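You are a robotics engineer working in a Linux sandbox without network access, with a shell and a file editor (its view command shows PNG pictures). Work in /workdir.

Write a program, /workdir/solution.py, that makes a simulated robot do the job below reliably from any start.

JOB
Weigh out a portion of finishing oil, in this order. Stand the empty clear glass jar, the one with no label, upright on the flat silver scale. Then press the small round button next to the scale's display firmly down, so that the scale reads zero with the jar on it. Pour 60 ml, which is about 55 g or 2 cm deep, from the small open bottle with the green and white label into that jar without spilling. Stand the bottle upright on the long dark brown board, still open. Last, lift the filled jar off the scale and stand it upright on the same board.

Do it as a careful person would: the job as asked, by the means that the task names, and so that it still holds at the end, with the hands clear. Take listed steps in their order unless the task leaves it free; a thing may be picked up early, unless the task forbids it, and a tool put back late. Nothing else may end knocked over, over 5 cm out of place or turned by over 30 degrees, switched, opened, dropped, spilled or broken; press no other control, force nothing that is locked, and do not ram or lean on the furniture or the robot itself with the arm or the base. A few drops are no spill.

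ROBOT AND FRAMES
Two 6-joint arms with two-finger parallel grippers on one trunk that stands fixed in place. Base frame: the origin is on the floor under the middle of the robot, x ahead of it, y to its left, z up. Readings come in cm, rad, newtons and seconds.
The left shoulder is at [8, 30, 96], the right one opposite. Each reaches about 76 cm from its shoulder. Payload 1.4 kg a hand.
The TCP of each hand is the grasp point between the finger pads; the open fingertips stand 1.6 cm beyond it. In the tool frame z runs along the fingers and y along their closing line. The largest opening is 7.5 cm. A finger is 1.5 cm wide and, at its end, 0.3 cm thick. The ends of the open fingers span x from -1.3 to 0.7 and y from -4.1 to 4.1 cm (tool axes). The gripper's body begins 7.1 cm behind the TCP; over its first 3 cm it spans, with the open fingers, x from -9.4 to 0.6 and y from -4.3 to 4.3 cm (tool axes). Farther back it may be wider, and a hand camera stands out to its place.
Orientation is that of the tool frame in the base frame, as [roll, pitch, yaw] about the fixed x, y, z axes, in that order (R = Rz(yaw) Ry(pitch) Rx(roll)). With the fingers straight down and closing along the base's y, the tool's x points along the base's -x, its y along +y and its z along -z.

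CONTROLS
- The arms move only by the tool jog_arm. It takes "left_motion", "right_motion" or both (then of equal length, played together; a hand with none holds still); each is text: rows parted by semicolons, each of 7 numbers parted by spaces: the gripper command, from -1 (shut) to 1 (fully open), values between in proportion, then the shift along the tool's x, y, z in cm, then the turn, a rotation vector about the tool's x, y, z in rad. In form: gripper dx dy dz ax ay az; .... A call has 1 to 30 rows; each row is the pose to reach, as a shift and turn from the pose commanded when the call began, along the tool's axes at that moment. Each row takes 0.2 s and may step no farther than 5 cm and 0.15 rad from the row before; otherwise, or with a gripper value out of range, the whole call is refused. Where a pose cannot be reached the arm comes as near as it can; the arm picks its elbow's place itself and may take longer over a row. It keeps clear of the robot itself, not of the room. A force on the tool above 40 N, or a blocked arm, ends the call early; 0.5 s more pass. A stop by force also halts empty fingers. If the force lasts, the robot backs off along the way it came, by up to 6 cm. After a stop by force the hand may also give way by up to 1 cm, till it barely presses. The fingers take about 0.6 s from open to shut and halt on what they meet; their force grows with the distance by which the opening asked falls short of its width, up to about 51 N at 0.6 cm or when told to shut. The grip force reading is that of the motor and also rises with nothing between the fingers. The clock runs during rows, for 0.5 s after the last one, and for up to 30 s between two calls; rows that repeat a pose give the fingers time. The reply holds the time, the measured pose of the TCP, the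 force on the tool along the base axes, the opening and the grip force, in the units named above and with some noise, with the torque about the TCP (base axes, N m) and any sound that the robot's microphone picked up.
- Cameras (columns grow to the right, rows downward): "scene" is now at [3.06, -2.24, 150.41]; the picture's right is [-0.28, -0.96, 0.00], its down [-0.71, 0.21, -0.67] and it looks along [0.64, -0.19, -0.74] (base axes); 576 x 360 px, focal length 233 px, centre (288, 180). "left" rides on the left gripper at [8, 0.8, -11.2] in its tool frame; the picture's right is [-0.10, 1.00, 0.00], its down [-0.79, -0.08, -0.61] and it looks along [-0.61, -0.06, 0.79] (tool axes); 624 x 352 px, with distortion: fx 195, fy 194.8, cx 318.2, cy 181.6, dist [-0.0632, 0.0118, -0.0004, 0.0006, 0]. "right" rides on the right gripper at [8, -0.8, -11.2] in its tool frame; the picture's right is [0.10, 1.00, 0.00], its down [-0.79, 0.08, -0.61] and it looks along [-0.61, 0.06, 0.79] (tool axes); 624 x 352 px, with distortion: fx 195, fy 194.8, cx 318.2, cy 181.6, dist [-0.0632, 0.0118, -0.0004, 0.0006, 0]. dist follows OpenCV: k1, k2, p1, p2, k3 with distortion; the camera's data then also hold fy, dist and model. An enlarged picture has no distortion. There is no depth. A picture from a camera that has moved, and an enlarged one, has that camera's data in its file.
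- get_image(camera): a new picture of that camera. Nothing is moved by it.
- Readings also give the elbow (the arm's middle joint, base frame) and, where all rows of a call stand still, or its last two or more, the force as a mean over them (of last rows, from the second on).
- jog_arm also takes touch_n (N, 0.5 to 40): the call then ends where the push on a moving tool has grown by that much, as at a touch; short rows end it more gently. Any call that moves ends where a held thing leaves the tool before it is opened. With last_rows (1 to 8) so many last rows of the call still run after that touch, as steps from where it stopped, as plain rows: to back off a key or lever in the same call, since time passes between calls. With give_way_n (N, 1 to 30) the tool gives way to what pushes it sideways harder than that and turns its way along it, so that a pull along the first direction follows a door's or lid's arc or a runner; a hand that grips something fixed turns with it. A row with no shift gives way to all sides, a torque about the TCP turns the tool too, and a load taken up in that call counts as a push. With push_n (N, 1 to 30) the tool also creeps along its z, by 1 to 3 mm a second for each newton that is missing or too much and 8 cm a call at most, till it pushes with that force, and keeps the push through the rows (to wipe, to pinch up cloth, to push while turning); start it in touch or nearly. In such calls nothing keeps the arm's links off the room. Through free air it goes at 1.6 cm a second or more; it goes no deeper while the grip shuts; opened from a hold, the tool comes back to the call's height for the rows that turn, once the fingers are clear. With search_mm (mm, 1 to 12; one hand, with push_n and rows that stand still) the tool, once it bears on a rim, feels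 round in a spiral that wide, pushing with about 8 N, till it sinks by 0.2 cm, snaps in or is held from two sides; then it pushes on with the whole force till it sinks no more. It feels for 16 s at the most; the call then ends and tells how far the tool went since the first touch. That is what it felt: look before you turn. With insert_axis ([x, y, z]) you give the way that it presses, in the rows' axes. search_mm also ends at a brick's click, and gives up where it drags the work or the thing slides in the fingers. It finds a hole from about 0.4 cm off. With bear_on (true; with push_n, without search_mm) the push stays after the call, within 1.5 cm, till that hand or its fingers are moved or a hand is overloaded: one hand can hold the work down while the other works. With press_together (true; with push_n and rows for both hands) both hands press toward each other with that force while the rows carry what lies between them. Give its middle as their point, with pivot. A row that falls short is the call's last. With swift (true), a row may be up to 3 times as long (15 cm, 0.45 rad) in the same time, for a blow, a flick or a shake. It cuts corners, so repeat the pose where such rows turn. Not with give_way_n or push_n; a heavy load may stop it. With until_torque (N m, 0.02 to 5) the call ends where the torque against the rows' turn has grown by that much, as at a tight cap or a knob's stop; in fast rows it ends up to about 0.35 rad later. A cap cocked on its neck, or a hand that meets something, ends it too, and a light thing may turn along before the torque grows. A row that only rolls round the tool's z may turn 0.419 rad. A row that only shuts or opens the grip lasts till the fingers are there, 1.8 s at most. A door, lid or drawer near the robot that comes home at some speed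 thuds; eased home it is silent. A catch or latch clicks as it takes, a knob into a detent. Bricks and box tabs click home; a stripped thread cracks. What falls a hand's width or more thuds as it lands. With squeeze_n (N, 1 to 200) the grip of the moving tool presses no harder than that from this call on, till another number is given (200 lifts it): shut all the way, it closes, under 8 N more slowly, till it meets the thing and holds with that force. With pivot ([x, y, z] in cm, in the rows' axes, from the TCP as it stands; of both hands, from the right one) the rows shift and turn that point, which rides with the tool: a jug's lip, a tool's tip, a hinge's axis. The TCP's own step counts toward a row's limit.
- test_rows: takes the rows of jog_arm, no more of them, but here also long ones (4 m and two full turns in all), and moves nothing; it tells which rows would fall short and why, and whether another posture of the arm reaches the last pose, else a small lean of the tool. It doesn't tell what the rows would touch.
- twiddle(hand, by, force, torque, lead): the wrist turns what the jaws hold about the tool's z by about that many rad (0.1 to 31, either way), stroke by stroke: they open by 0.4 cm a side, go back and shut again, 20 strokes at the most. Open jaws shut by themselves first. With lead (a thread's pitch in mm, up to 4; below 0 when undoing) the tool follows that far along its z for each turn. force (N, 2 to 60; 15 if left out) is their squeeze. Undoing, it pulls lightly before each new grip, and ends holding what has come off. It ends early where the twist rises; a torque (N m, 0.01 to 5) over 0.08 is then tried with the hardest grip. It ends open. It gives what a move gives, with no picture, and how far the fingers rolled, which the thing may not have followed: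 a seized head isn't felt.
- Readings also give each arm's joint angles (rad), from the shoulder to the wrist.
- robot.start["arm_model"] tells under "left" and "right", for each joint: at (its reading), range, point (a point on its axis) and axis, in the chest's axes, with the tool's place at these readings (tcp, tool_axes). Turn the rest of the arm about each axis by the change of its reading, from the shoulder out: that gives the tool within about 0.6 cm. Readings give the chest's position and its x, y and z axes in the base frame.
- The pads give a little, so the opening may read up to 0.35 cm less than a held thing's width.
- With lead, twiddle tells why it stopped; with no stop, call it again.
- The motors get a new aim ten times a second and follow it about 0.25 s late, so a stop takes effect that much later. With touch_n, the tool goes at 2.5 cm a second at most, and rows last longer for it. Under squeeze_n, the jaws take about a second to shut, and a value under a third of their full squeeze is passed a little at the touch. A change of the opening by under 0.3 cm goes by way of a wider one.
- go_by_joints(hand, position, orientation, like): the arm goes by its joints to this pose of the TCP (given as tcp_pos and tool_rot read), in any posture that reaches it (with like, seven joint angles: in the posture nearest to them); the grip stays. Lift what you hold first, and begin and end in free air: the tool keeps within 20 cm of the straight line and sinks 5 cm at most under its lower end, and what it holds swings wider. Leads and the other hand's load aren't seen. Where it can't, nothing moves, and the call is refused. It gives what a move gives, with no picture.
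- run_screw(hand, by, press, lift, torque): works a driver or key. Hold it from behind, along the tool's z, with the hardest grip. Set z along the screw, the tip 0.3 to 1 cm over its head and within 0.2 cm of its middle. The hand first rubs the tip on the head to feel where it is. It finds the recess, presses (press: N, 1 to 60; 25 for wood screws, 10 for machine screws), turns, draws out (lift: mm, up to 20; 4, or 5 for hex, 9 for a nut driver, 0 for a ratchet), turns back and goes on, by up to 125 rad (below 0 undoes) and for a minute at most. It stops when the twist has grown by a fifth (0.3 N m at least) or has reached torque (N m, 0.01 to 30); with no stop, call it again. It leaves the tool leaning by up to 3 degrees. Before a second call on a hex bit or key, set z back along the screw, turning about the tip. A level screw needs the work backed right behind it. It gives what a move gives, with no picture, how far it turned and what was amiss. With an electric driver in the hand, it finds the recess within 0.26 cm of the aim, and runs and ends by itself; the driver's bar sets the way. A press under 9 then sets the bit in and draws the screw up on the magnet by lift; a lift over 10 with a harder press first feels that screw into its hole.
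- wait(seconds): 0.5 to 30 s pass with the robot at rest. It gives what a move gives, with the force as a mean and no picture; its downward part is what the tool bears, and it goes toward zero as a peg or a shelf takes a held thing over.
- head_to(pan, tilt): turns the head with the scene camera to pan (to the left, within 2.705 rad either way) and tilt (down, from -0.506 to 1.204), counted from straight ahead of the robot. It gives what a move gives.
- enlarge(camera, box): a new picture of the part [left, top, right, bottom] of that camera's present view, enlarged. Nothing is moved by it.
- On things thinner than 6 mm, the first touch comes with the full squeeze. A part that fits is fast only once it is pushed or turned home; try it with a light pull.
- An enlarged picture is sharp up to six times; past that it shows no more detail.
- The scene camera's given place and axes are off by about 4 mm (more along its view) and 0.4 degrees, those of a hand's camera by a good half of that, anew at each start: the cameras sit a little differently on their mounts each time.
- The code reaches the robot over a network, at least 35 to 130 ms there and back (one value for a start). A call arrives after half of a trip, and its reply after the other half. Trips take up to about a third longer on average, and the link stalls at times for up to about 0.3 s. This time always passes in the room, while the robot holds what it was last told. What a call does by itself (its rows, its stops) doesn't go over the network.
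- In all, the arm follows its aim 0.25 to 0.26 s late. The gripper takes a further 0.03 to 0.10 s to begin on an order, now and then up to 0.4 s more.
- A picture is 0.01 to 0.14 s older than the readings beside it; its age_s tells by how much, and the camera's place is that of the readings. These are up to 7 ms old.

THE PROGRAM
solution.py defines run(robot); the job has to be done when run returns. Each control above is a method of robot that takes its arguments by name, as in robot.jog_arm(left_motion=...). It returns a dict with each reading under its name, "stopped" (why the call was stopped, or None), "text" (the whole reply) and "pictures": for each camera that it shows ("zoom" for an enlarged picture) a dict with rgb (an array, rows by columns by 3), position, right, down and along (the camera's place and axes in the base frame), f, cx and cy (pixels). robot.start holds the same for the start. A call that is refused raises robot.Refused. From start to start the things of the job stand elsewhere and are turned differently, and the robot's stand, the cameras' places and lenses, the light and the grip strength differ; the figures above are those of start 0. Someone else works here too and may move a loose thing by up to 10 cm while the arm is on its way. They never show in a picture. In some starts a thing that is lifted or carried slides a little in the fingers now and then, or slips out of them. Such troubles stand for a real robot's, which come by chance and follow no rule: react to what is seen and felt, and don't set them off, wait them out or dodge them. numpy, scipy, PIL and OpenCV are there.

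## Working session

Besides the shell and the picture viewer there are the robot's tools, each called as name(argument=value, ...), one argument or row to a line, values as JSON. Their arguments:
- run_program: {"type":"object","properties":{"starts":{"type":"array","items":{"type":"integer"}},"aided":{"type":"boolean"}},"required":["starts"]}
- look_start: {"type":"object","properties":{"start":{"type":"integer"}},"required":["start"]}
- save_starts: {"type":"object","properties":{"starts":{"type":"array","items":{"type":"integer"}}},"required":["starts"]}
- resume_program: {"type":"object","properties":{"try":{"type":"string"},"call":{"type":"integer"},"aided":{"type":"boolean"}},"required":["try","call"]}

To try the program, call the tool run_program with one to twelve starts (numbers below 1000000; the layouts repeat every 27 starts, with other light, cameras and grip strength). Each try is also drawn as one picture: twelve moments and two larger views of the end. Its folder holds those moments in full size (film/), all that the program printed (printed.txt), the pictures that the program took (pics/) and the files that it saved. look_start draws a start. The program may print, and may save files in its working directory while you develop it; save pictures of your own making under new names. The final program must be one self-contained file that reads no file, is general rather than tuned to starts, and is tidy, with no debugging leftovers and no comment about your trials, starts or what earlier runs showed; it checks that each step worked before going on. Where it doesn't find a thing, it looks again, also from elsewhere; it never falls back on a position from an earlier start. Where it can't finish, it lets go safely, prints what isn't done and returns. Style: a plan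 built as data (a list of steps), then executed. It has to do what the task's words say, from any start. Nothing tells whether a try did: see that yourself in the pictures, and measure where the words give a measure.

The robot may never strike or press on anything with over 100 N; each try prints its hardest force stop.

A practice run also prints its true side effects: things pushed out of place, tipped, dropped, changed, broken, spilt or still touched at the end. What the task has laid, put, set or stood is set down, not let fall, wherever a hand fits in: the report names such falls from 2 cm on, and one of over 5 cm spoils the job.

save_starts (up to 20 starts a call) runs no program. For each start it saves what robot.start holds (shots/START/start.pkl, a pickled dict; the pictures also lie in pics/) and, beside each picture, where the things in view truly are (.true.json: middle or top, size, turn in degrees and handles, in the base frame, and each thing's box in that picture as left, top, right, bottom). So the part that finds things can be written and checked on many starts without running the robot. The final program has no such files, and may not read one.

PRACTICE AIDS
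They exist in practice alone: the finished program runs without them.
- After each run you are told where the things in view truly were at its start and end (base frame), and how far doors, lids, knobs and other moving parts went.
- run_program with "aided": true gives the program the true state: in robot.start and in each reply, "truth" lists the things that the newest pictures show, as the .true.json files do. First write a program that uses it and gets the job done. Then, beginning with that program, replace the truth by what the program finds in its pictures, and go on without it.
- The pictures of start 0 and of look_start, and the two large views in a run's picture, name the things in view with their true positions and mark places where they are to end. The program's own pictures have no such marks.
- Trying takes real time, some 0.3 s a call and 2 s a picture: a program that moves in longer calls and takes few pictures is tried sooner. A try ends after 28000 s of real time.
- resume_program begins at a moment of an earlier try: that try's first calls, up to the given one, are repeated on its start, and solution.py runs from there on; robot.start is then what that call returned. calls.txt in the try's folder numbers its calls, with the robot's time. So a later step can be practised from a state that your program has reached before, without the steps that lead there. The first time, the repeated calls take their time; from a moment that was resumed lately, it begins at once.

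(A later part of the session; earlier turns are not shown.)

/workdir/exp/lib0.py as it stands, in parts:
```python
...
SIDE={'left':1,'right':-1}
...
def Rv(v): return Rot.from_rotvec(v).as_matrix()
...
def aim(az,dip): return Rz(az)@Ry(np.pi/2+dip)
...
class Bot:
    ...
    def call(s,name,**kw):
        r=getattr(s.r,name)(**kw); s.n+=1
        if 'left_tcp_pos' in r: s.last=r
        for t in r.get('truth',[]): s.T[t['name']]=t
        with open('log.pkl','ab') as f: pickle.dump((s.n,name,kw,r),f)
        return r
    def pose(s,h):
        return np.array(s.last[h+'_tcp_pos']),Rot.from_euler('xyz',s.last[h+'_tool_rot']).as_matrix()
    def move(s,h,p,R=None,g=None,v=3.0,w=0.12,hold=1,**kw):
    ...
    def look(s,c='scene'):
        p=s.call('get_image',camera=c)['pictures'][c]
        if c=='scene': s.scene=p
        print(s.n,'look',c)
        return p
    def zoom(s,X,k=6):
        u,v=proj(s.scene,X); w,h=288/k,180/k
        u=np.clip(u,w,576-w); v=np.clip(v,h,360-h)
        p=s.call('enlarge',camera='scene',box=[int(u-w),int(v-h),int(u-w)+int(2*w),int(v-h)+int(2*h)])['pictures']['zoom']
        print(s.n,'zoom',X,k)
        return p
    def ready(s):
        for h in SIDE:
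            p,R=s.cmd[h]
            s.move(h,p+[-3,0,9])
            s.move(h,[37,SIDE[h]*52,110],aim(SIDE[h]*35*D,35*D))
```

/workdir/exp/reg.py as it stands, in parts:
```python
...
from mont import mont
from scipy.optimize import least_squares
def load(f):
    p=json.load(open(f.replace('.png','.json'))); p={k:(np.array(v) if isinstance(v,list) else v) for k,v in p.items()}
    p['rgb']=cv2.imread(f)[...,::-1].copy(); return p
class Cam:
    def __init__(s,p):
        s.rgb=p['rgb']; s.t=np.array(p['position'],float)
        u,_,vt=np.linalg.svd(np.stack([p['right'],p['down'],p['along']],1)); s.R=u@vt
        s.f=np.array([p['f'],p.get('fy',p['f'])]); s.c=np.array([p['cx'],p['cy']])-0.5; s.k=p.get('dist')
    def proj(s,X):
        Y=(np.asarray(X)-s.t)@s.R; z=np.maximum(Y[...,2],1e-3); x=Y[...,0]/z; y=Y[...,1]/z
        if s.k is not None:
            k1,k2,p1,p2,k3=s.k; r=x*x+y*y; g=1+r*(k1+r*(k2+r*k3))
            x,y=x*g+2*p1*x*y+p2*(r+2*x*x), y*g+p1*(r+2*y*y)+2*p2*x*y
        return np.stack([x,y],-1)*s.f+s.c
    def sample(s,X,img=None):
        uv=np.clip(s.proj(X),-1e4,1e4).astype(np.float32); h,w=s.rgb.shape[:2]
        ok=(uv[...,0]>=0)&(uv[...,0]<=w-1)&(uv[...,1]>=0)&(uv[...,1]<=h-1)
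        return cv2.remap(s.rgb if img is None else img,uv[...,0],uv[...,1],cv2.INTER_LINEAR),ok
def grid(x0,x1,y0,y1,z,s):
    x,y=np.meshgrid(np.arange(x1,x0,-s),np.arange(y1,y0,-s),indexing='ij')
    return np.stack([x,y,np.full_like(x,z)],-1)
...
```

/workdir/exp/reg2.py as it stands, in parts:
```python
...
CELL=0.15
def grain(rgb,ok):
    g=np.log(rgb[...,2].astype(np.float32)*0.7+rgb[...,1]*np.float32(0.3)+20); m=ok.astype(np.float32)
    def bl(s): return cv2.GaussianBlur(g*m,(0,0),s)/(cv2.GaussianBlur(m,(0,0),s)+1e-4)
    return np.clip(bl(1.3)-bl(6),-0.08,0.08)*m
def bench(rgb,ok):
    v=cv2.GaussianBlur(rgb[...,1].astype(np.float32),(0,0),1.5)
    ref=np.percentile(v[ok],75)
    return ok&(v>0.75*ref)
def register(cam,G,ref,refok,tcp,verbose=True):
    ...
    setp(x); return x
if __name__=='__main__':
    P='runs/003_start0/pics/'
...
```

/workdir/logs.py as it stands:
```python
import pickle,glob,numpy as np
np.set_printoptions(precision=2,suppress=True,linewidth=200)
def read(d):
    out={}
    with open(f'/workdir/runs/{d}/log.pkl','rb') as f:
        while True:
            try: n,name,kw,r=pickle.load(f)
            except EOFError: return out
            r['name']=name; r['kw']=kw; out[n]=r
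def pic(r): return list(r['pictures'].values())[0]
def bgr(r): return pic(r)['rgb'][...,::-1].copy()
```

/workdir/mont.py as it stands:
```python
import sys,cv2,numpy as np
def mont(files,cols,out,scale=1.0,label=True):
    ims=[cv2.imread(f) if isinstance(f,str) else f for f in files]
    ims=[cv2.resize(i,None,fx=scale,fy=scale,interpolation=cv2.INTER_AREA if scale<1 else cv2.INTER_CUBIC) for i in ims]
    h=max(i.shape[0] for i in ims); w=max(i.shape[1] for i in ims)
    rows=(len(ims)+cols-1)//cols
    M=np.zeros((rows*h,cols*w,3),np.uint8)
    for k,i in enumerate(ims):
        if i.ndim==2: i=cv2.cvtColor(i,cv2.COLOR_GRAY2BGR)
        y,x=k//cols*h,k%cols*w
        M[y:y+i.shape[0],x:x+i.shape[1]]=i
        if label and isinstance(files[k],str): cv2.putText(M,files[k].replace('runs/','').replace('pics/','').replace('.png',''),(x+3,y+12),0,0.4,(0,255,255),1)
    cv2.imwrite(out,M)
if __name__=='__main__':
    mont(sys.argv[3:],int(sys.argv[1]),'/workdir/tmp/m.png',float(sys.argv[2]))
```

View /workdir/tmp/m.png

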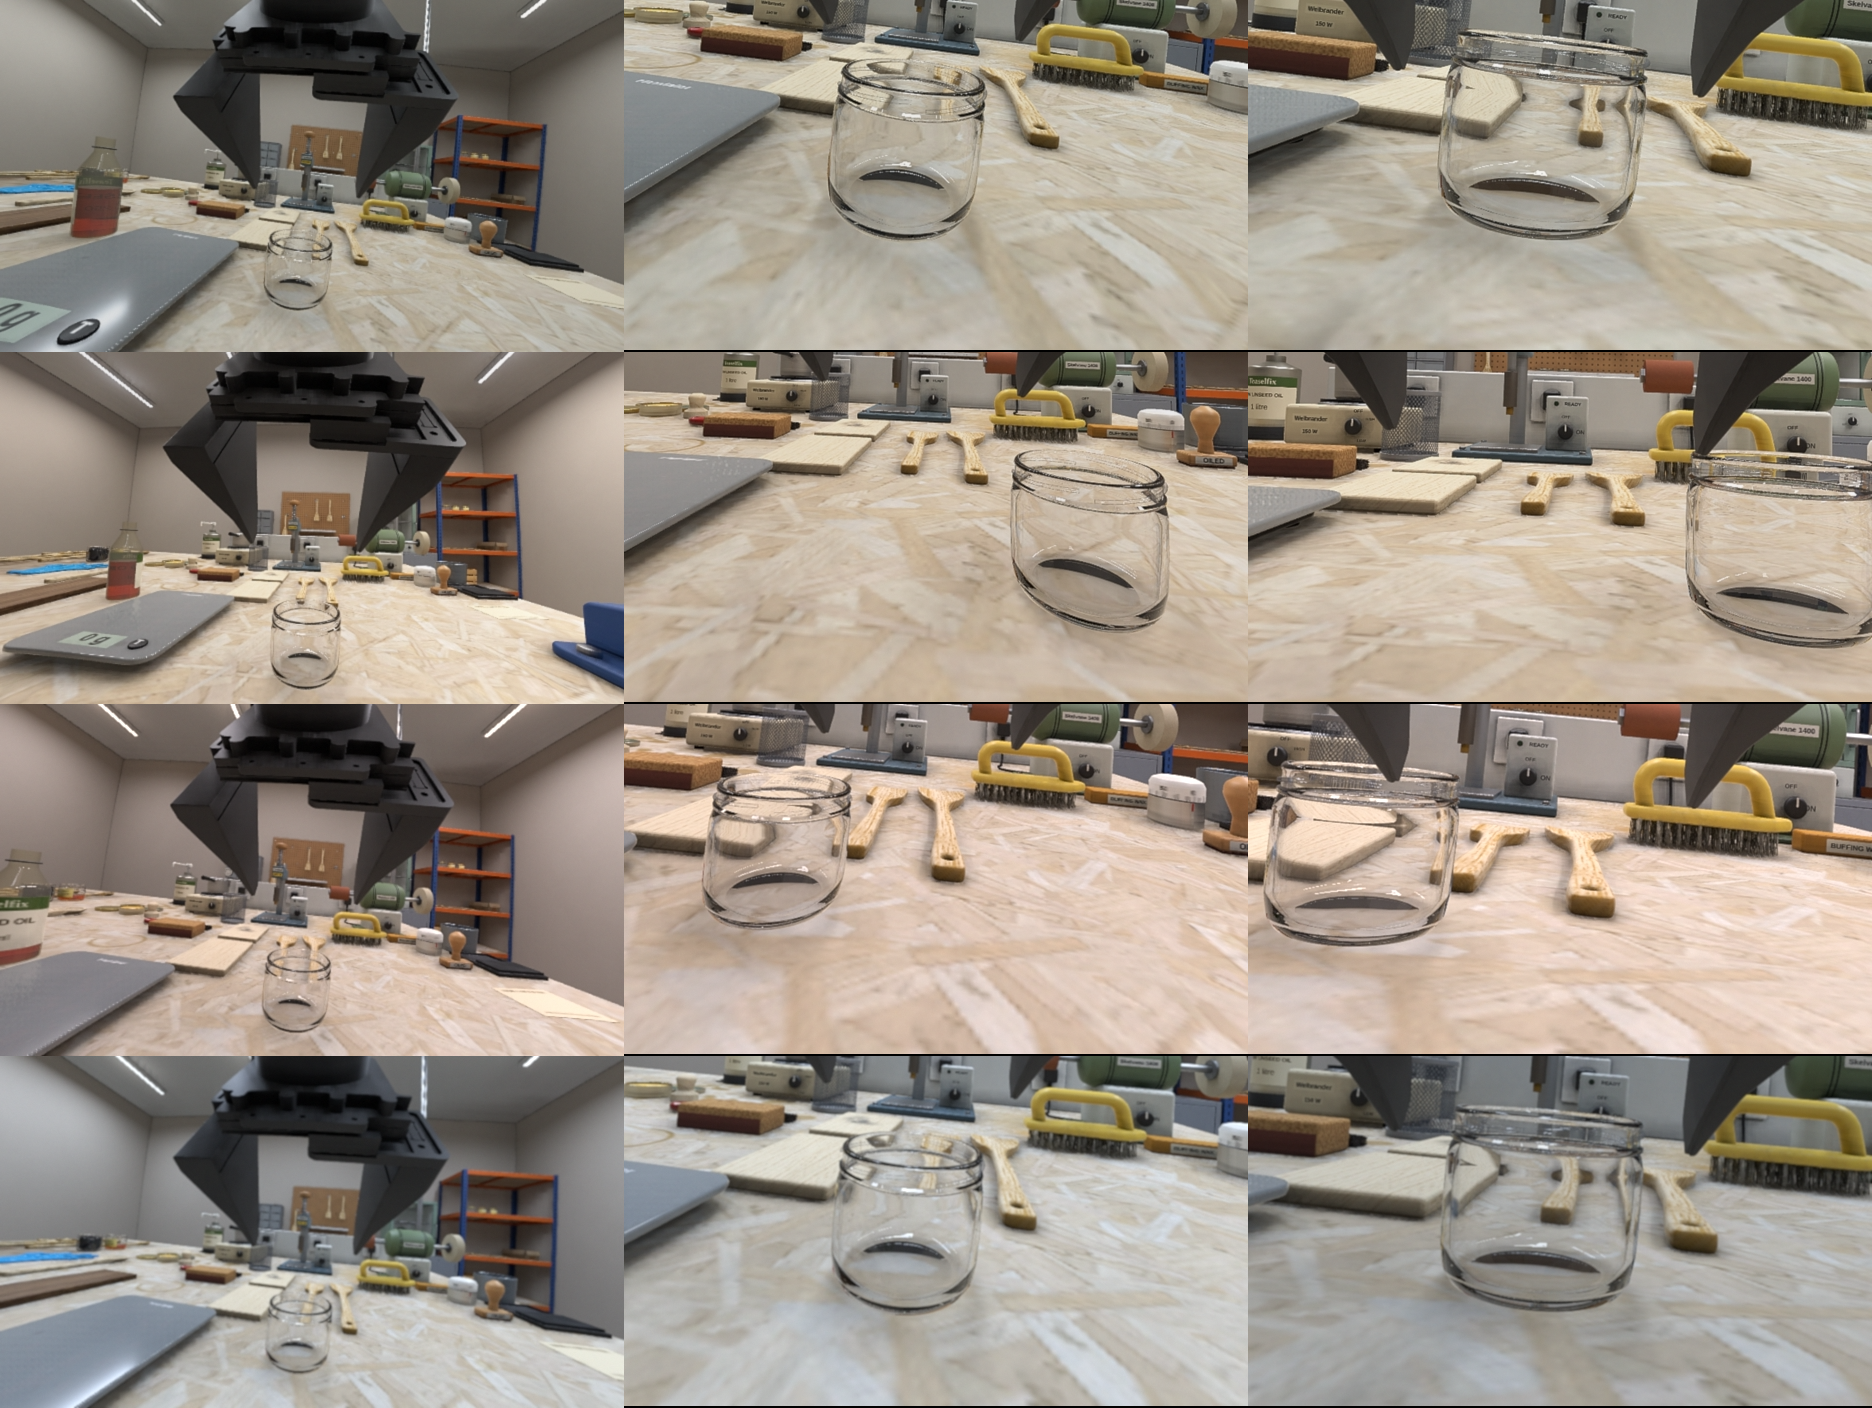

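```bash
cd /workdir; cat > exp/jar1.py <<'EOF'
from reg2 import *
from logs import *
def dark(cam,X,w=0.35):
    px=cam.f[0]/np.linalg.norm(X-cam.t)
    g=np.log(cam.rgb.astype(np.float32).mean(2)+15)
    k=int(w*px)*2+3
    return cv2.GaussianBlur(np.minimum(cv2.morphologyEx(g,cv2.MORPH_BLACKHAT,cv2.getStructuringElement(cv2.MORPH_ELLIPSE,(k,k))),0.6),(0,0),max(0.6,0.05*px))
def ring(r,z,a): return np.stack([r*np.cos(a),r*np.sin(a),z+0*a],-1)
def fit(cam,J,pts,span=1.5):
    d=dark(cam,J)
    G=grid(J[0]-span,J[0]+span,J[1]-span,J[1]+span,88,0.04).reshape(-1,3)
    v,ok=cam.sample(G[:,None]+pts,d); s=v.mean(1); k=s.argmax(); return G[k],s[k],d
ims=[];maps={}
for s in (0,1,3,4,7,9,13,15):
    L=read(f'004_start{s}')
    G=grid(30,105,-60,45,88,CELL)
    M=np.zeros(G.shape,np.uint8); OK=np.zeros(G.shape[:2],bool)
    for i in range(7,12):
        im,ok=Cam(pic(L[i])).sample(G); M[ok]=im[ok]; OK|=ok
    ims.append(M[...,::-1])
    OK=bench(M,OK); ref=grain(M,OK)
    print('start',s)
    for n in (12,16,18,19,21,23,25,26):
        h='right' if n<22 else 'left'
        cam=Cam(pic(L[n])); x=np.zeros(6)
        if n>12:
            last=[r for m,r in L.items() if m<n and 'left_tcp_pos' in r][-1]
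            try: x=register(cam,G,ref,OK,np.array(last[h+'_tcp_pos']),False)
            except Exception as e: print(n,'fail'); continue
        if n>21: print('  ',n,x[:3],x[3:]/D); continue
        J=np.array([t['centre'] for t in L[n]['truth'] if 'spare jar' in t['name']][0]); J[2]=88
        a0=np.arctan2(*(cam.t-J)[1::-1]); a=np.linspace(-np.pi,np.pi,72,endpoint=False)
        pts=np.r_[ring(3.3,6.3,a),ring(3.5,0.5,a0+a[18:55])]
        P,sc,d=fit(cam,J,pts)
        print('  ',n,x[:3],x[3:]/D,'jar',(P-J)[:2],round(float(sc),2))
mont(ims[:6],3,'tmp/m.png',0.85)
EOF
python3 exp/jar1.py
```

```text
start 0
   12 [0. 0. 0.] [0. 0. 0.] jar [-0.02  0.18] 0.28
   16 [ 0.13  0.07 -0.72] [-2.29  1.32  0.97] jar [-0.02  0.14] 0.24
   18 [ 0.13  0.08 -0.7 ] [-2.31  1.38  1.01] jar [0.02 0.14] 0.26
   19 [ 0.09  0.09 -0.67] [-2.29  1.35  1.02] jar [0.02 0.14] 0.33
   21 [ 0.12  0.15 -0.66] [-2.26  1.36  1.07] jar [0.02 0.02] 0.27
   23 [-0.16 -0.2   0.34] [ 0.71 -1.95  0.16]
   25 [-0.29 -0.3   0.44] [ 0.65 -2.   -0.14]
   26 [-0.32 -0.38  0.44] [ 0.8  -2.05  0.3 ]
start 1
   12 [0. 0. 0.] [0. 0. 0.] jar [ 1.26 -0.58] 0.27
   16 [ 0.69 -0.21 -0.82] [-1.51  3.03 -0.1 ] jar [ 1.26 -0.74] 0.28
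   18 [ 0.79 -0.2  -0.86] [-1.5   3.08 -0.11] jar [ 1.34 -0.58] 0.29
   19 [ 0.8  -0.2  -0.85] [-1.51  3.07 -0.11] jar [ 1.34 -0.62] 0.35
   21 [ 0.74 -0.19 -0.92] [-1.46  3.12 -0.1 ] jar [ 1.3  -0.58] 0.37
   23 [ 2.48 -0.63 -2.02] [-3.44  0.77  1.78]
   25 [ 2.71 -0.88 -1.46] [-1.47  1.32  2.6 ]
   26 [ 0.99  0.51 -0.27] [-5.31  3.28  1.59]
start 3
   12 [0. 0. 0.] [0. 0. 0.] jar [-0.06  0.3 ] 0.3
   16 [0.21 0.34 0.41] [ 2.48 -1.9  -0.77] jar [-0.02  0.22] 0.24
   18 [0.23 0.35 0.46] [ 2.47 -1.78 -0.75] jar [-0.14  0.78] 0.24
   19 [0.26 0.39 0.43] [ 2.43 -1.85 -0.83] jar [-0.18  0.98] 0.31
   21 [0.29 0.49 0.39] [ 2.4  -1.85 -0.94] jar [-0.3   0.62] 0.27
   23 [-0.03  0.95 -0.35] [-1.92  2.26 -0.05]
   25 [ 0.02  0.8  -0.46] [-1.72  2.19  0.21]
   26 [ 0.04  0.85 -0.47] [-1.85  2.15  0.16]
start 4
   12 [0. 0. 0.] [0. 0. 0.] jar [ 0.86 -0.66] 0.32
   16 [ 0.42 -0.92  0.22] [ 1.83  0.5  -1.65] jar [ 0.98 -0.78] 0.29
   18 [ 0.49 -0.95  0.15] [ 1.82  0.48 -1.7 ] jar [ 0.98 -0.58] 0.28
   19 [ 0.46 -0.94  0.19] [ 1.84  0.48 -1.73] jar [ 0.98 -0.54] 0.32
   21 [ 0.45 -0.95  0.11] [ 1.86  0.46 -1.76] jar [ 0.94 -0.66] 0.39
   23 [ 0.64 -0.03 -0.52] [ 0.34 -1.17  3.61]
   25 [ 0.26 -0.99  1.11] [ 2.12 -4.05  1.96]
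   26 [ 0.22 -0.83  1.15] [ 1.84 -3.9   1.78]
start 7
   12 [0. 0. 0.] [0. 0. 0.] jar [1.26 0.78] 0.32
   16 [0.86 0.48 0.58] [-1.15 -1.7   0.22] jar [1.26 0.78] 0.22
   18 [0.85 0.52 0.6 ] [-1.13 -1.66  0.29] jar [1.22 0.7 ] 0.22
   19 [0.94 0.52 0.53] [-1.18 -1.71  0.2 ] jar [1.18 0.78] 0.29
   21 [0.84 0.53 0.62] [-1.1  -1.59  0.27] jar [0.7  1.06] 0.3
   23 [ 1.03  0.98 -0.83] [1.96 0.88 0.75]
   25 [ 1.26  0.57 -1.05] [2.24 0.16 1.95]
   26 [ 1.03  0.84 -0.81] [2.03 0.8  1.02]
start 9
   12 [0. 0. 0.] [0. 0. 0.] jar [-0.82  0.86] 0.33
   16 [-0.89  0.59  0.18] [-2.34 -0.    2.  ] jar [-0.82  0.86] 0.26
   18 [-0.88  0.61  0.23] [-2.35  0.01  1.96] jar [-0.74  0.94] 0.27
   19 [-0.88  0.62  0.23] [-2.37 -0.04  1.96] jar [-0.74  0.9 ] 0.31
   21 [-0.86  0.63  0.19] [-2.37 -0.04  2.02] jar [-0.74  0.82] 0.32
   23 [-1.    1.44 -0.26] [ 2.74 -1.26  0.03]
   25 [-0.82  1.27 -0.43] [ 3.02 -1.48  0.31]
   26 [-0.98  1.44 -0.32] [ 2.69 -1.37  0.03]
start 13
   12 [0. 0. 0.] [0. 0. 0.] jar [-0.14 -0.78] 0.32
   16 [-0.69 -1.21  0.05] [-0.67 -0.09  1.12] jar [-0.1 -0.9] 0.19
   18 [-0.66 -1.23 -0.  ] [-0.65 -0.06  1.1 ] jar [-0.06 -0.94] 0.22
   19 [-0.67 -1.22  0.01] [-0.65 -0.05  1.12] jar [-0.06 -0.78] 0.27
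   21 [-0.71 -1.15 -0.03] [-0.59 -0.09  1.2 ] jar [-0.1  -0.94] 0.25
   23 [-0.4  -0.62 -0.06] [-1.54 -0.09  1.05]
   25 [-0.18 -0.25  0.11] [-1.61  0.55  0.16]
   26 [-0.27 -0.57  0.03] [-1.58  0.04  0.91]
start 15
   12 [0. 0. 0.] [0. 0. 0.] jar [-0.38 -0.22] 0.33
   16 [-0.94 -0.15  0.37] [ 1.76 -0.95 -1.53] jar [-0.34 -0.18] 0.27
   18 [-0.89 -0.04  0.34] [ 1.74 -0.89 -1.4 ] jar [-0.3  -0.26] 0.3
   19 [-0.89 -0.03  0.35] [ 1.73 -0.9  -1.41] jar [-0.3  -0.22] 0.35
   21 [-0.91  0.01  0.3 ] [ 1.7  -0.88 -1.37] jar [-0.34 -0.26] 0.35
   23 [-0.4   0.62 -0.49] [2.05 0.5  1.59]
   25 [-0.54  0.59 -0.48] [2.03 0.71 0.97]
   26 [-0.48  0.54 -0.52] [1.99 0.57 1.24]
```

View /workdir/tmp/m.png

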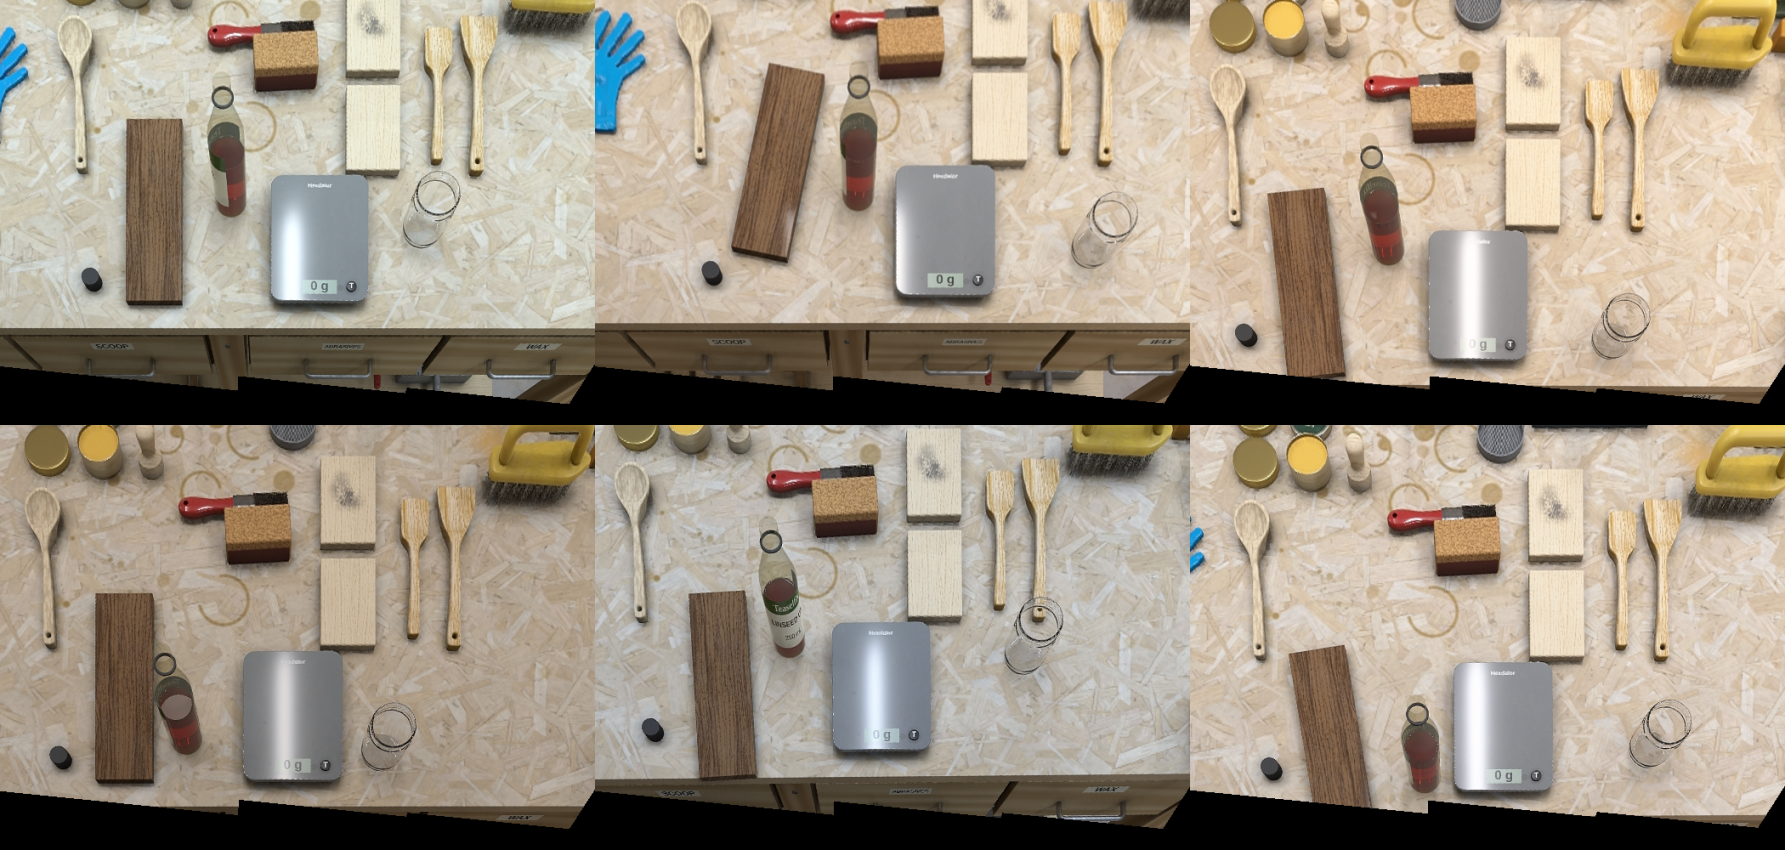

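```bash
cd /workdir; python3 - <<'EOF'
import re
lib=open('exp/lib0.py').read()
reg=open('exp/reg.py').read(); reg=reg[reg.index('class Cam'):reg.index("if __name__")]
r2=open('exp/reg2.py').read(); r2=r2[r2.index('CELL='):r2.index("if __name__")]
j=open('exp/jar1.py').read(); j=j[j.index('def dark'):j.index("ims=[]")]
extra='''
_print=print
def print(*a):
    with open('dbg.txt','a') as f: _print(*a,file=f)
def survey(b):
    b.ready()
    b.call('head_to',pan=-0.1,tilt=0.8)
    p=b.look(); k=880/p['f']
    G=grid(30,105,-65,55,88,CELL)
    M=np.zeros(G.shape,np.uint8); OK=np.zeros(G.shape[:2],bool)
    for x,y in ((88,20),(84,-35),(53,30),(51,-40),(53,-6)):
        im,ok=Cam(b.zoom([x,y,88],k)).sample(G); M[ok]=im[ok]; OK|=ok
    OK=bench(M,OK); b.map=(G,grain(M,OK),OK); b.x={h:np.zeros(6) for h in SIDE}
def locate(b,h,box=None):
    cam=Cam(b.look(h) if box is None else b.call('enlarge',camera=h,box=box)['pictures']['zoom'])
    b.x[h]=register(cam,*b.map,b.pose(h)[0],False); print('x',b.x[h][:3],b.x[h][3:]/D); return cam
def go(b,h,p,R,it=4,**kw):
    x=b.x[h]; pr=np.array(p)-x[:3]; Rr=Rv(-x[3:])@R
    for i in range(it):
        pm,Rm=b.pose(h); pc,Rc=b.cmd[h]
        if i and np.abs(pr-pm).max()<0.1: break
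        b.move(h,pc+pr-pm,Rr@Rm.T@Rc if i else Rr,**kw)
        print('     left over',b.pose(h)[0]-pr)
def jarfit(cam,J):
    a0=np.arctan2(*(cam.t-J)[1::-1]); a=np.linspace(-np.pi,np.pi,72,endpoint=False)
    P,sc,d=fit(cam,J,np.r_[ring(3.3,6.3,a),ring(3.5,0.5,a0+a[18:55])]); print('jar',P,sc); return P
'''
open('exp/lib1.py','w').write(lib+'from scipy.optimize import least_squares\n'+reg+r2+j+extra)
EOF
cat exp/lib1.py > solution.py; cat >> solution.py <<'EOF'
def run(robot):
    b=Bot(robot); survey(b); h='right'
    def tj(): t=b.T['clean spare jar']; print('   TRUE',t['centre'],t['tilt'],t['yaw'])
    J=np.array(b.T['clean spare jar']['centre']); J[2]=88; S=np.array(b.T['bench scale pan']['top'])
    az=np.arctan2(J[1]+30,J[0]-6); u=np.array([np.cos(az),np.sin(az),0])
    R=aim(az,35*D); box=[210,110,418,227]
    b.move(h,J-4*u+[0,0,11],R)
    J=jarfit(locate(b,h,[156,0,468,176]),J)
    go(b,h,J-6.5*u+[0,0,6.0],R,6)
    b.call('enlarge',camera=h,box=box); tj()
    for d in (3.5,2.5,1.5,0.5):
        go(b,h,J-d*u+[0,0,6.0],R,2,v=0.5)
        b.call('enlarge',camera=h,box=box); tj()
    b.move(h,b.cmd[h][0],g=-1,hold=5,squeeze_n=20)
    b.call('enlarge',camera=h,box=[156,0,468,176]); tj()
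    b.move(h,b.cmd[h][0],g=-1,hold=3,squeeze_n=200)
    b.move(h,b.cmd[h][0]+[0,0,5],v=1)
    b.look(h); tj()
    az=np.arctan2(S[1]+30,S[0]-6); R=aim(az,35*D)
    go(b,h,S+[0,0,8],R,2,v=2)
    b.look(h); tj()
    for i in range(8):
        b.move(h,b.cmd[h][0]-[0,0,0.5],hold=2); b.zoom(S-[7,0,0]); tj(); print(b.last['right_mean force'])
    b.move(h,b.cmd[h][0]+[0,0,0.8],hold=2)
    b.move(h,b.cmd[h][0],g=1,hold=4); b.look(h); tj()
    b.move(h,b.cmd[h][0]-7*R[:,2],v=1); b.look(h); tj()
    K=S+[-10.4,-5.5,0.3]
    R=aim(15*D,60*D)
    b.move(h,K+[0,0,12],R,g=-1); b.zoom(S-[3,0,0])
    tip=R@[0.2,0,1.6]
    go(b,h,K+[0,0,3]-tip,R,1); locate(b,h)
    go(b,h,K+[0,0,1.5]-tip,R,4)
    for i in range(8):
        r=b.move(h,b.cmd[h][0]-[0,0,0.6],hold=2); b.call('enlarge',camera=h,box=[250,90,458,207]); print(b.last['right_mean force'], r['text'].split('head pan')[-1], b.T['bench scale tare button']['now'])
    b.move(h,K+[0,0,6]); b.zoom(S-[3,0,0])
    b.move(h,K+[-5,-20,12]); b.zoom(S-[3,0,0])
EOF
```

```text
(no output)
```

run_program(
  starts=[0],
  aided=true,
)

```text
start 0: the program ran to its end; ended at 72 s after 84 calls; force stops 0; side effects: none; picture: runs/005_start0/film.png
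truly, at the start (base frame, cm): clean spare jar middle [64.3, -29.3, 91.2], turned 15.0 degrees; bench scale pan top [63.3, -11.0, 89.8], turned -90.0 degrees; bench scale tare button middle [52.9, -16.5, 89.9], slid to -0.0 (shut 0.0, open 0.2); linseed oil bottle middle [69.2, 4.5, 95.9], turned 156.0 degrees; walnut board middle [67.0, 18.0, 88.6], turned 0.0 degrees; lid middle [55.0, 29.0, 88.8], turned -90.0 degrees; bench scale middle [61.5, -11.0, 88.9], turned -90.0 degrees; scoop drawer middle [66.6, 29.8, 72.3], slid to 0.0 (shut 0.0, open 33.0); abrasives drawer middle [66.6, -17.7, 72.3], slid to 0.0 (shut 0.0, open 33.0); wax drawer middle [66.6, -57.7, 72.3], slid to 0.0 (shut 0.0, open 33.0); bare ash butter board middle [81.5, -20.5, 88.6], turned 0.0 degrees; vice screw bar middle [41.5, -75.0, 92.6], turned to 0.0 degrees (shut 0.0, open 200.0)
truly, at the end (base frame, cm): clean spare jar middle [65.2, -10.9, 93.0], turned 33.0 degrees; bench scale pan top [63.3, -11.0, 89.8], turned -90.0 degrees; bench scale tare button middle [52.9, -16.5, 89.9], slid to -0.0 (shut 0.0, open 0.2); linseed oil bottle middle [69.2, 4.5, 95.9], turned 156.0 degrees; walnut board middle [67.0, 18.0, 88.6], turned 0.0 degrees; bench scale middle [61.5, -11.0, 88.9], turned -90.0 degrees; lid middle [55.0, 29.0, 88.8], turned -90.0 degrees; vice jaw middle [49.0, -75.0, 95.0], slid to 0.0 (shut 0.0, open 8.0); abrasives drawer middle [66.6, -17.7, 72.3], slid to 0.0 (shut 0.0, open 33.0); bare ash butter board middle [81.5, -20.5, 88.6], turned 0.0 degrees; wax drawer middle [66.6, -57.7, 72.3], slid to 0.0 (shut 0.0, open 33.0); finished stirring paddle middle [88.0, -32.1, 88.6], turned 0.0 degrees; finished pan turner middle [88.0, -39.0, 88.6], turned -1.0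 degrees
truly, parts that move: bench scale tare button slides from 0 (shut) to 2 (open) mm: -0 at the start, -0 to 2 on the way, -0 at the end; scoop drawer slides from 0 (shut) to 330 (open) mm: 0 at the start, 0 to 0 on the way, 0 at the end; abrasives drawer slides from 0 (shut) to 330 (open) mm: 0 at the start, 0 to 0 on the way, 0 at the end; wax drawer slides from 0 (shut) to 330 (open) mm: 0 at the start, 0 to 0 on the way, 0 at the end; vice screw bar turns from 0 (shut) to 200 (open) degrees: 0 at the start, 0 to 0 on the way, 0 at the end; vice jaw slides from 0 (shut) to 80 (open) mm: 0 at the start, 0 to 0 on the way, 0 at the end
```

```bash
cd /workdir; sed -e 's/ dq .*//' -e 's/rot \[[^]]*\]//' runs/005_start0/dbg.txt | grep -v zoom | tail -n +6
```

```text
12 move right [ 60.3  -29.35  99.  ] err [-0.29 -0.23  0.  ]  F [-5.1, -1.0, -1.3] w 7.52 0.0 None
x [ 0.07  0.05 -0.67] [-2.3   1.38  0.95]
jar [ 64.32 -29.16  88.  ] 0.3231378
14 move right [ 58.04 -29.06  94.67] err [ 0.11 -0.23 -0.88]  F [4.3, 0.3, -0.8] w 7.52 0.1 None
     left over [ 0.4  -0.   -0.88]
15 move right [ 57.63 -29.05  95.55] err [ 0.21 -0.17 -0.44]  F [3.8, -0.1, -0.9] w 7.52 0.1 None
     left over [0.09 0.07 0.44]
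16 move right [ 57.54 -29.12  95.11] err [ 0.17 -0.16 -0.21]  F [3.0, -0.1, 0.5] w 7.52 0.1 None
     left over [-0.04  0.01  0.23]
17 move right [ 57.58 -29.13  94.88] err [ 0.1  -0.1  -0.03]  F [1.7, -0.6, 0.4] w 7.52 0.1 None
     left over [-0.07  0.06  0.18]
18 move right [ 57.65 -29.19  94.7 ] err [ 0.03 -0.08  0.11]  F [1.1, 0.4, 0.1] w 7.52 0.1 None
     left over [-0.07  0.02  0.14]
19 move right [ 57.71 -29.21  94.55] err [-0.15 -0.02  0.14]  F [-3.1, 0.3, -0.3] w 7.52 0.1 None
     left over [-0.19  0.06  0.02]
   TRUE [64.3, -29.3, 91.2] 0 15.0
21 move right [ 60.9  -29.23  94.53] err [-0.13 -0.02  0.31]  F [-4.3, 0.5, -0.2] w 7.52 0.0 None
     left over [0.02 0.   0.17]
22 move right [ 60.88 -29.23  94.36] err [-0.11 -0.02  0.34]  F [-3.9, -0.1, 0.4] w 7.52 0.0 None
     left over [0.02 0.   0.03]
   TRUE [64.3, -29.3, 91.2] 0 15.0
24 move right [ 61.85 -29.22  94.33] err [-0.1  -0.01  0.38]  F [-4.0, 0.9, -0.3] w 7.52 0.0 None
     left over [0.   0.01 0.04]
   TRUE [64.3, -29.3, 91.2] 0 15.0
26 move right [ 62.85 -29.22  94.29] err [-0.12 -0.04  0.37]  F [-5.0, -0.6, -0.8] w 7.52 0.0 None
     left over [-0.02 -0.03 -0.01]
   TRUE [64.3, -29.3, 91.2] 0 15.0
28 move right [ 63.87 -29.18  94.3 ] err [-0.13  0.01  0.37]  F [-5.5, 0.2, 0.8] w 7.52 0.0 None
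     left over [-0.01  0.05  0.  ]
   TRUE [64.3, -29.3, 91.2] 0 15.0
30 move right [ 63.87 -29.18  94.3 ] err [-0.12 -0.    0.37]  F [-4.3, -0.6, 0.5] w 7.12 18.0 None
   TRUE [64.3, -29.3, 91.2] 0 15.0
32 move right [ 63.87 -29.18  94.3 ] err [-0.11 -0.02  0.37]  F [-5.3, 0.5, 0.1] w 7.1 49.3 None
33 move right [ 63.87 -29.18  99.3 ] err [-0.58 -0.03 -2.33]  F [-0.2, -0.5, -4.2] w 7.1 49.0 None
34 look right
   TRUE [63.6, -29.3, 93.3] 4 15.0
35 move right [ 63.8  -11.02 100.8 ] err [-0.66 -0.23 -0.8 ]  F [-11.4, -3.6, -4.5] w 7.1 49.3 None
     left over [-0.09 -0.2   1.53]
36 move right [ 63.89 -10.82  99.27] err [-0.62 -0.37 -1.59]  F [0.6, 0.0, -0.8] w 7.1 49.3 None
     left over [ 0.04 -0.14 -0.79]
37 look right
   TRUE [63.9, -11.4, 94.0] 2 33.0
38 move right [ 63.89 -10.82  98.77] err [-0.57 -0.32 -1.28]  F [3.6, 1.1, -0.4] w 7.1 49.1 None
   TRUE [64.0, -11.3, 93.9] 1 33.0
[4.32, 1.48, 0.81]
40 move right [ 63.89 -10.82  98.27] err [-0.47 -0.3  -0.87]  F [2.4, 0.6, 0.5] w 7.1 49.3 None
   TRUE [64.1, -11.3, 93.8] 1 33.0
[2.32, 0.43, 0.88]
42 move right [ 63.89 -10.82  97.77] err [-0.53 -0.34 -0.84]  F [1.2, -0.1, 0.3] w 7.1 49.7 None
   TRUE [64.0, -11.3, 93.3] 1 33.0
[1.2, 0.22, 0.73]
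44 move right [ 63.89 -10.82  97.27] err [-0.45 -0.25 -0.65]  F [0.9, 0.8, 0.4] w 7.1 49.2 None
   TRUE [64.1, -11.2, 93.0] 1 33.0
[1.11, 0.12, 0.67]
46 move right [ 63.89 -10.82  96.77] err [-0.29 -0.23 -0.15]  F [1.7, 0.4, 1.9] w 7.1 48.6 None
   TRUE [64.3, -11.2, 93.1] 1 33.0
[2.48, 0.75, 1.87]
48 move right [ 63.89 -10.82  96.27] err [-0.08 -0.13  0.36]  F [1.2, 1.3, 2.2] w 7.1 49.0 None
   TRUE [64.6, -11.1, 93.1] 2 33.0
[3.51, 0.97, 2.25]
50 move right [ 63.89 -10.82  95.77] err [ 0.09 -0.06  0.85]  F [2.7, 0.8, 2.0] w 7.1 48.5 None
   TRUE [64.8, -11.0, 93.1] 3 33.0
[3.19, 1.14, 2.5]
52 move right [ 63.89 -10.82  95.27] err [0.26 0.03 1.38]  F [1.0, 1.3, 3.3] w 7.1 49.6 None
   TRUE [65.1, -10.9, 93.2] 3 33.0
[2.08, 0.33, 3.07]
54 move right [ 63.89 -10.82  96.07] err [0.25 0.04 0.62]  F [-2.7, -1.1, -0.1] w 7.1 49.4 None
55 move right [ 63.89 -10.82  96.07] err [-0.04  0.02  0.26]  F [-3.0, -1.0, -0.5] w 7.47 0.0 None
56 look right
   TRUE [65.2, -10.9, 93.0] 0 33.0
57 move right [ 58.45 -12.62 100.08] err [ 0.32  0.11 -0.3 ]  F [4.9, 1.1, 0.8] w 7.47 0.1 None
58 look right
   TRUE [65.2, -10.9, 93.0] 0 33.0
59 move right [ 52.9 -16.5 102.1] err [-0.17  0.19  0.29]  F [-5.8, -1.3, -3.1] w 0.0 37.5 None
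61 move right [ 52.39 -16.9   94.96] err [ 0.08  0.13 -0.33]  F [4.6, 2.0, 1.1] w 0.0 37.0 None
     left over [ 0.25 -0.06 -0.62]
62 look right
x [ 0.13  0.09 -0.6 ] [-2.14  0.83  2.1 ]
63 move right [ 52.09 -16.89  94.02] err [-0.05  0.07 -0.4 ]  F [5.1, 1.0, 0.0] w 0.0 37.5 None
     left over [-0.13 -0.07 -0.06]
64 move right [ 52.21 -16.82  94.08] err [-0.13  0.12 -0.44]  F [2.6, 0.2, 0.3] w 0.0 37.1 None
     left over [-0.09  0.05 -0.04]
65 move right [ 52.21 -16.82  93.48] err [ 0.05  0.06 -0.33]  F [3.7, 1.6, 0.0] w 0.0 37.1 None
[5.31, 1.6, 1.52] , tilt: [-0.101, 0.799] -0.0
67 move right [ 52.21 -16.82  92.88] err [-0.05  0.08 -0.27]  F [3.4, 0.5, 0.0] w 0.0 37.3 None
[4.3, 1.02, 1.1] , tilt: [-0.101, 0.799] -0.0
69 move right [ 52.21 -16.82  92.28] err [-0.02  0.12 -0.17]  F [2.7, 1.7, 0.9] w 0.0 37.4 None
[3.49, 0.75, 1.33] , tilt: [-0.101, 0.799] -0.0
71 move right [ 52.21 -16.82  91.68] err [-0.02  0.12  0.12]  F [3.3, 1.2, 1.8] w 0.0 37.3 None
[3.52, 0.95, 3.21] , tilt: [-0.101, 0.799]
heard: click 0.17
73 move right [ 52.21 -16.82  91.08] err [0.05 0.14 0.66]  F [5.1, 1.5, 4.6] w 0.0 37.1 None
[5.57, 0.98, 5.31] , tilt: [-0.101, 0.799] 0.2
75 move right [ 52.21 -16.82  90.48] err [0.1  0.15 1.21]  F [1.9, 0.0, 6.7] w 0.0 37.4 None
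[3.6, 0.79, 6.42] , tilt: [-0.101, 0.799] 0.2
77 move right [ 52.21 -16.82  89.88] err [0.2  0.19 1.77]  F [2.4, 0.4, 8.6] w 0.0 36.8 None
[2.87, 0.6, 8.98] , tilt: [-0.101, 0.799] 0.2
79 move right [ 52.21 -16.82  89.28] err [0.3  0.18 2.35]  F [1.7, -0.1, 8.5] w 0.0 37.3 None
[1.04, 0.2, 9.83] , tilt: [-0.101, 0.799] 0.2
81 move right [ 52.9 -16.5  96.1] err [-0.17 -0.07  0.16]  F [-5.4, -1.2, -1.7] w 0.0 37.0 None
83 move right [ 47.9 -36.5 102.1] err [ 0.11 -0.03 -0.75]  F [0.2, 0.0, -1.5] w 0.0 36.7 None
```

```bash
cd /workdir; python3 - <<'EOF'
from logs import *
from mont import mont
L=read('005_start0')
print([k for k in L[71] if 'left' not in k])
ims=[bgr(L[n])[::-1,::-1] for n in (29,34,72)]+[bgr(L[n]) for n in (45,60,82)]
mont(ims,3,'tmp/m.png')
EOF
```

```text
['stopped', 'text', 'clock', 'right_tcp_pos', 'right_tool_rot', 'right_wrist_force', 'right_mean force', 'right_torque', 'right_gripper_width', 'right_grip_force', 'right_joint angles', 'right_elbow', "right joints allow a turn about the tool's z of", 'chest position', 'chest axes', 'head pan, tilt', 'heard', 'truth', 'pictures', 'name', 'kw']
```

View /workdir/tmp/m.png

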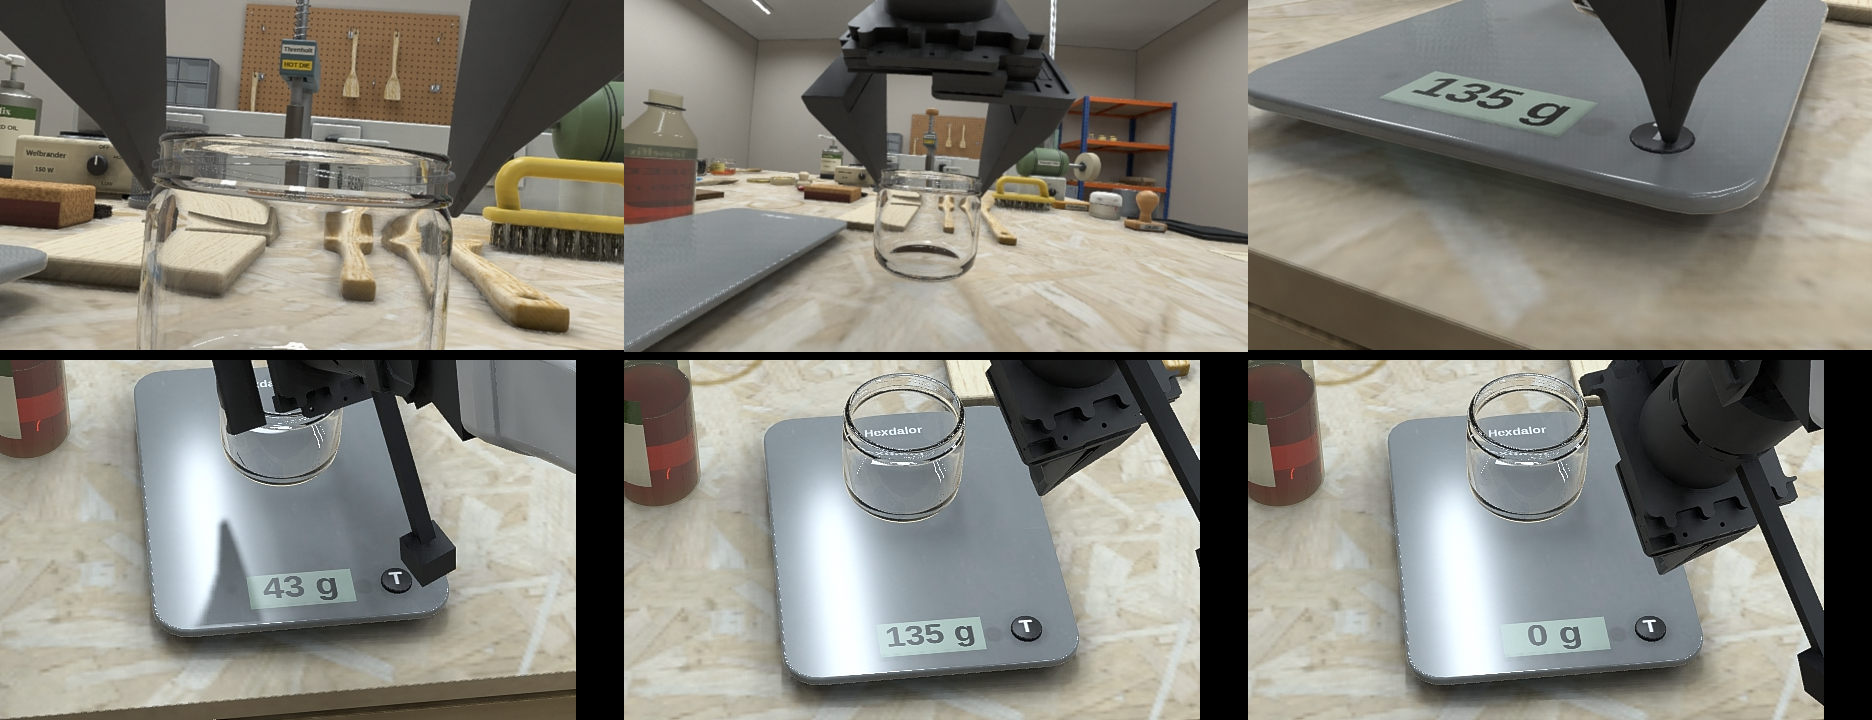

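```bash
cd /workdir; cat exp/lib1.py > solution.py; cat >> solution.py <<'EOF'
def run(robot):
    b=Bot(robot); b.grip['right']=-0.9
    b.ready=lambda: b.move('right',[37,-52,110],aim(-35*D,35*D))
    survey(b); h='left'
    def tb(): t=b.T['linseed oil bottle']; print('   TRUE',t['centre'],t['tilt'],t['yaw'],b.last['clock'],b.last.get('heard'))
    J=np.array(b.T['clean spare jar']['centre']); J[2]=96.2; S=np.array(b.T['bench scale pan']['top'])
    B=np.array(b.T['linseed oil bottle']['centre']); B[2]=88
    R=aim(20*D,58*D)
    b.move('right',S+[-17,-19,14]-R@[8,0,-11.2],R); locate(b,'right')
    az=np.arctan2(B[1]-30,B[0]-6); u=np.array([np.cos(az),np.sin(az),0])
    R=aim(az,22*D)
    b.move(h,[62,36,99],aim(0,45*D)); locate(b,h)
    b.move(h,B-9*u+[0,0,16],R)
    go(b,h,B-7*u+[0,0,9],R,3)
    go(b,h,B+0.3*u+[0,0,9],R,3,v=1)
    b.move(h,b.cmd[h][0],g=-1,hold=5); b.look(h); tb()
    go(b,h,B+0.3*u+[0,0,13.5],R,2,v=1); b.look(h); tb()
    az=np.arctan2(J[1]-30,J[0]-6)+8*D; u=np.array([np.cos(az),np.sin(az),0]); d=np.array([u[1],-u[0],0])
    def pose(th,s,z):
        Q=Rv(u*th*D)
        return J-s*d+[0,0,z]-Q@(1.25*d+[0,0,6.8]-0.3*u),Q@aim(az,22*D)
    go(b,h,*pose(0,9,12),1,v=1.5)
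    go(b,h,*pose(30,4,10),1,v=1.5,w=0.08); tb()
    go(b,h,*pose(55,1,6),3,v=1.5,w=0.05); b.look(h); b.look('right'); b.zoom(J,4); tb()
    for th in [60,63,66,68]+list(range(70,90)):
        p,R=pose(th,0.8,np.interp(th,[55,75,85],[6,3.8,3.2])); pm,Rm=b.pose(h); pc,Rc=b.cmd[h]; x=b.x[h]
        b.move(h,pc+p-x[:3]-pm,Rv(-x[3:])@R,w=0.02,hold=4)
        b.call('enlarge',camera='right',box=[400,80,624,206]); tb()
        b.call('wait',seconds=1.5)
        b.zoom(S-[4,0,-2],6); tb()
        if th in (75,82): b.look('right'); b.look('left'); b.call('enlarge',camera='right',box=[300,160,524,286])
    for i in range(6):
        b.call('wait',seconds=1.5); b.zoom(S-[4,0,-2],6); tb()
    go(b,h,*pose(55,1,6),1,v=1.5,w=0.1); b.zoom(S-[4,0,-2],6); tb()
EOF
```

```text
(no output)
```

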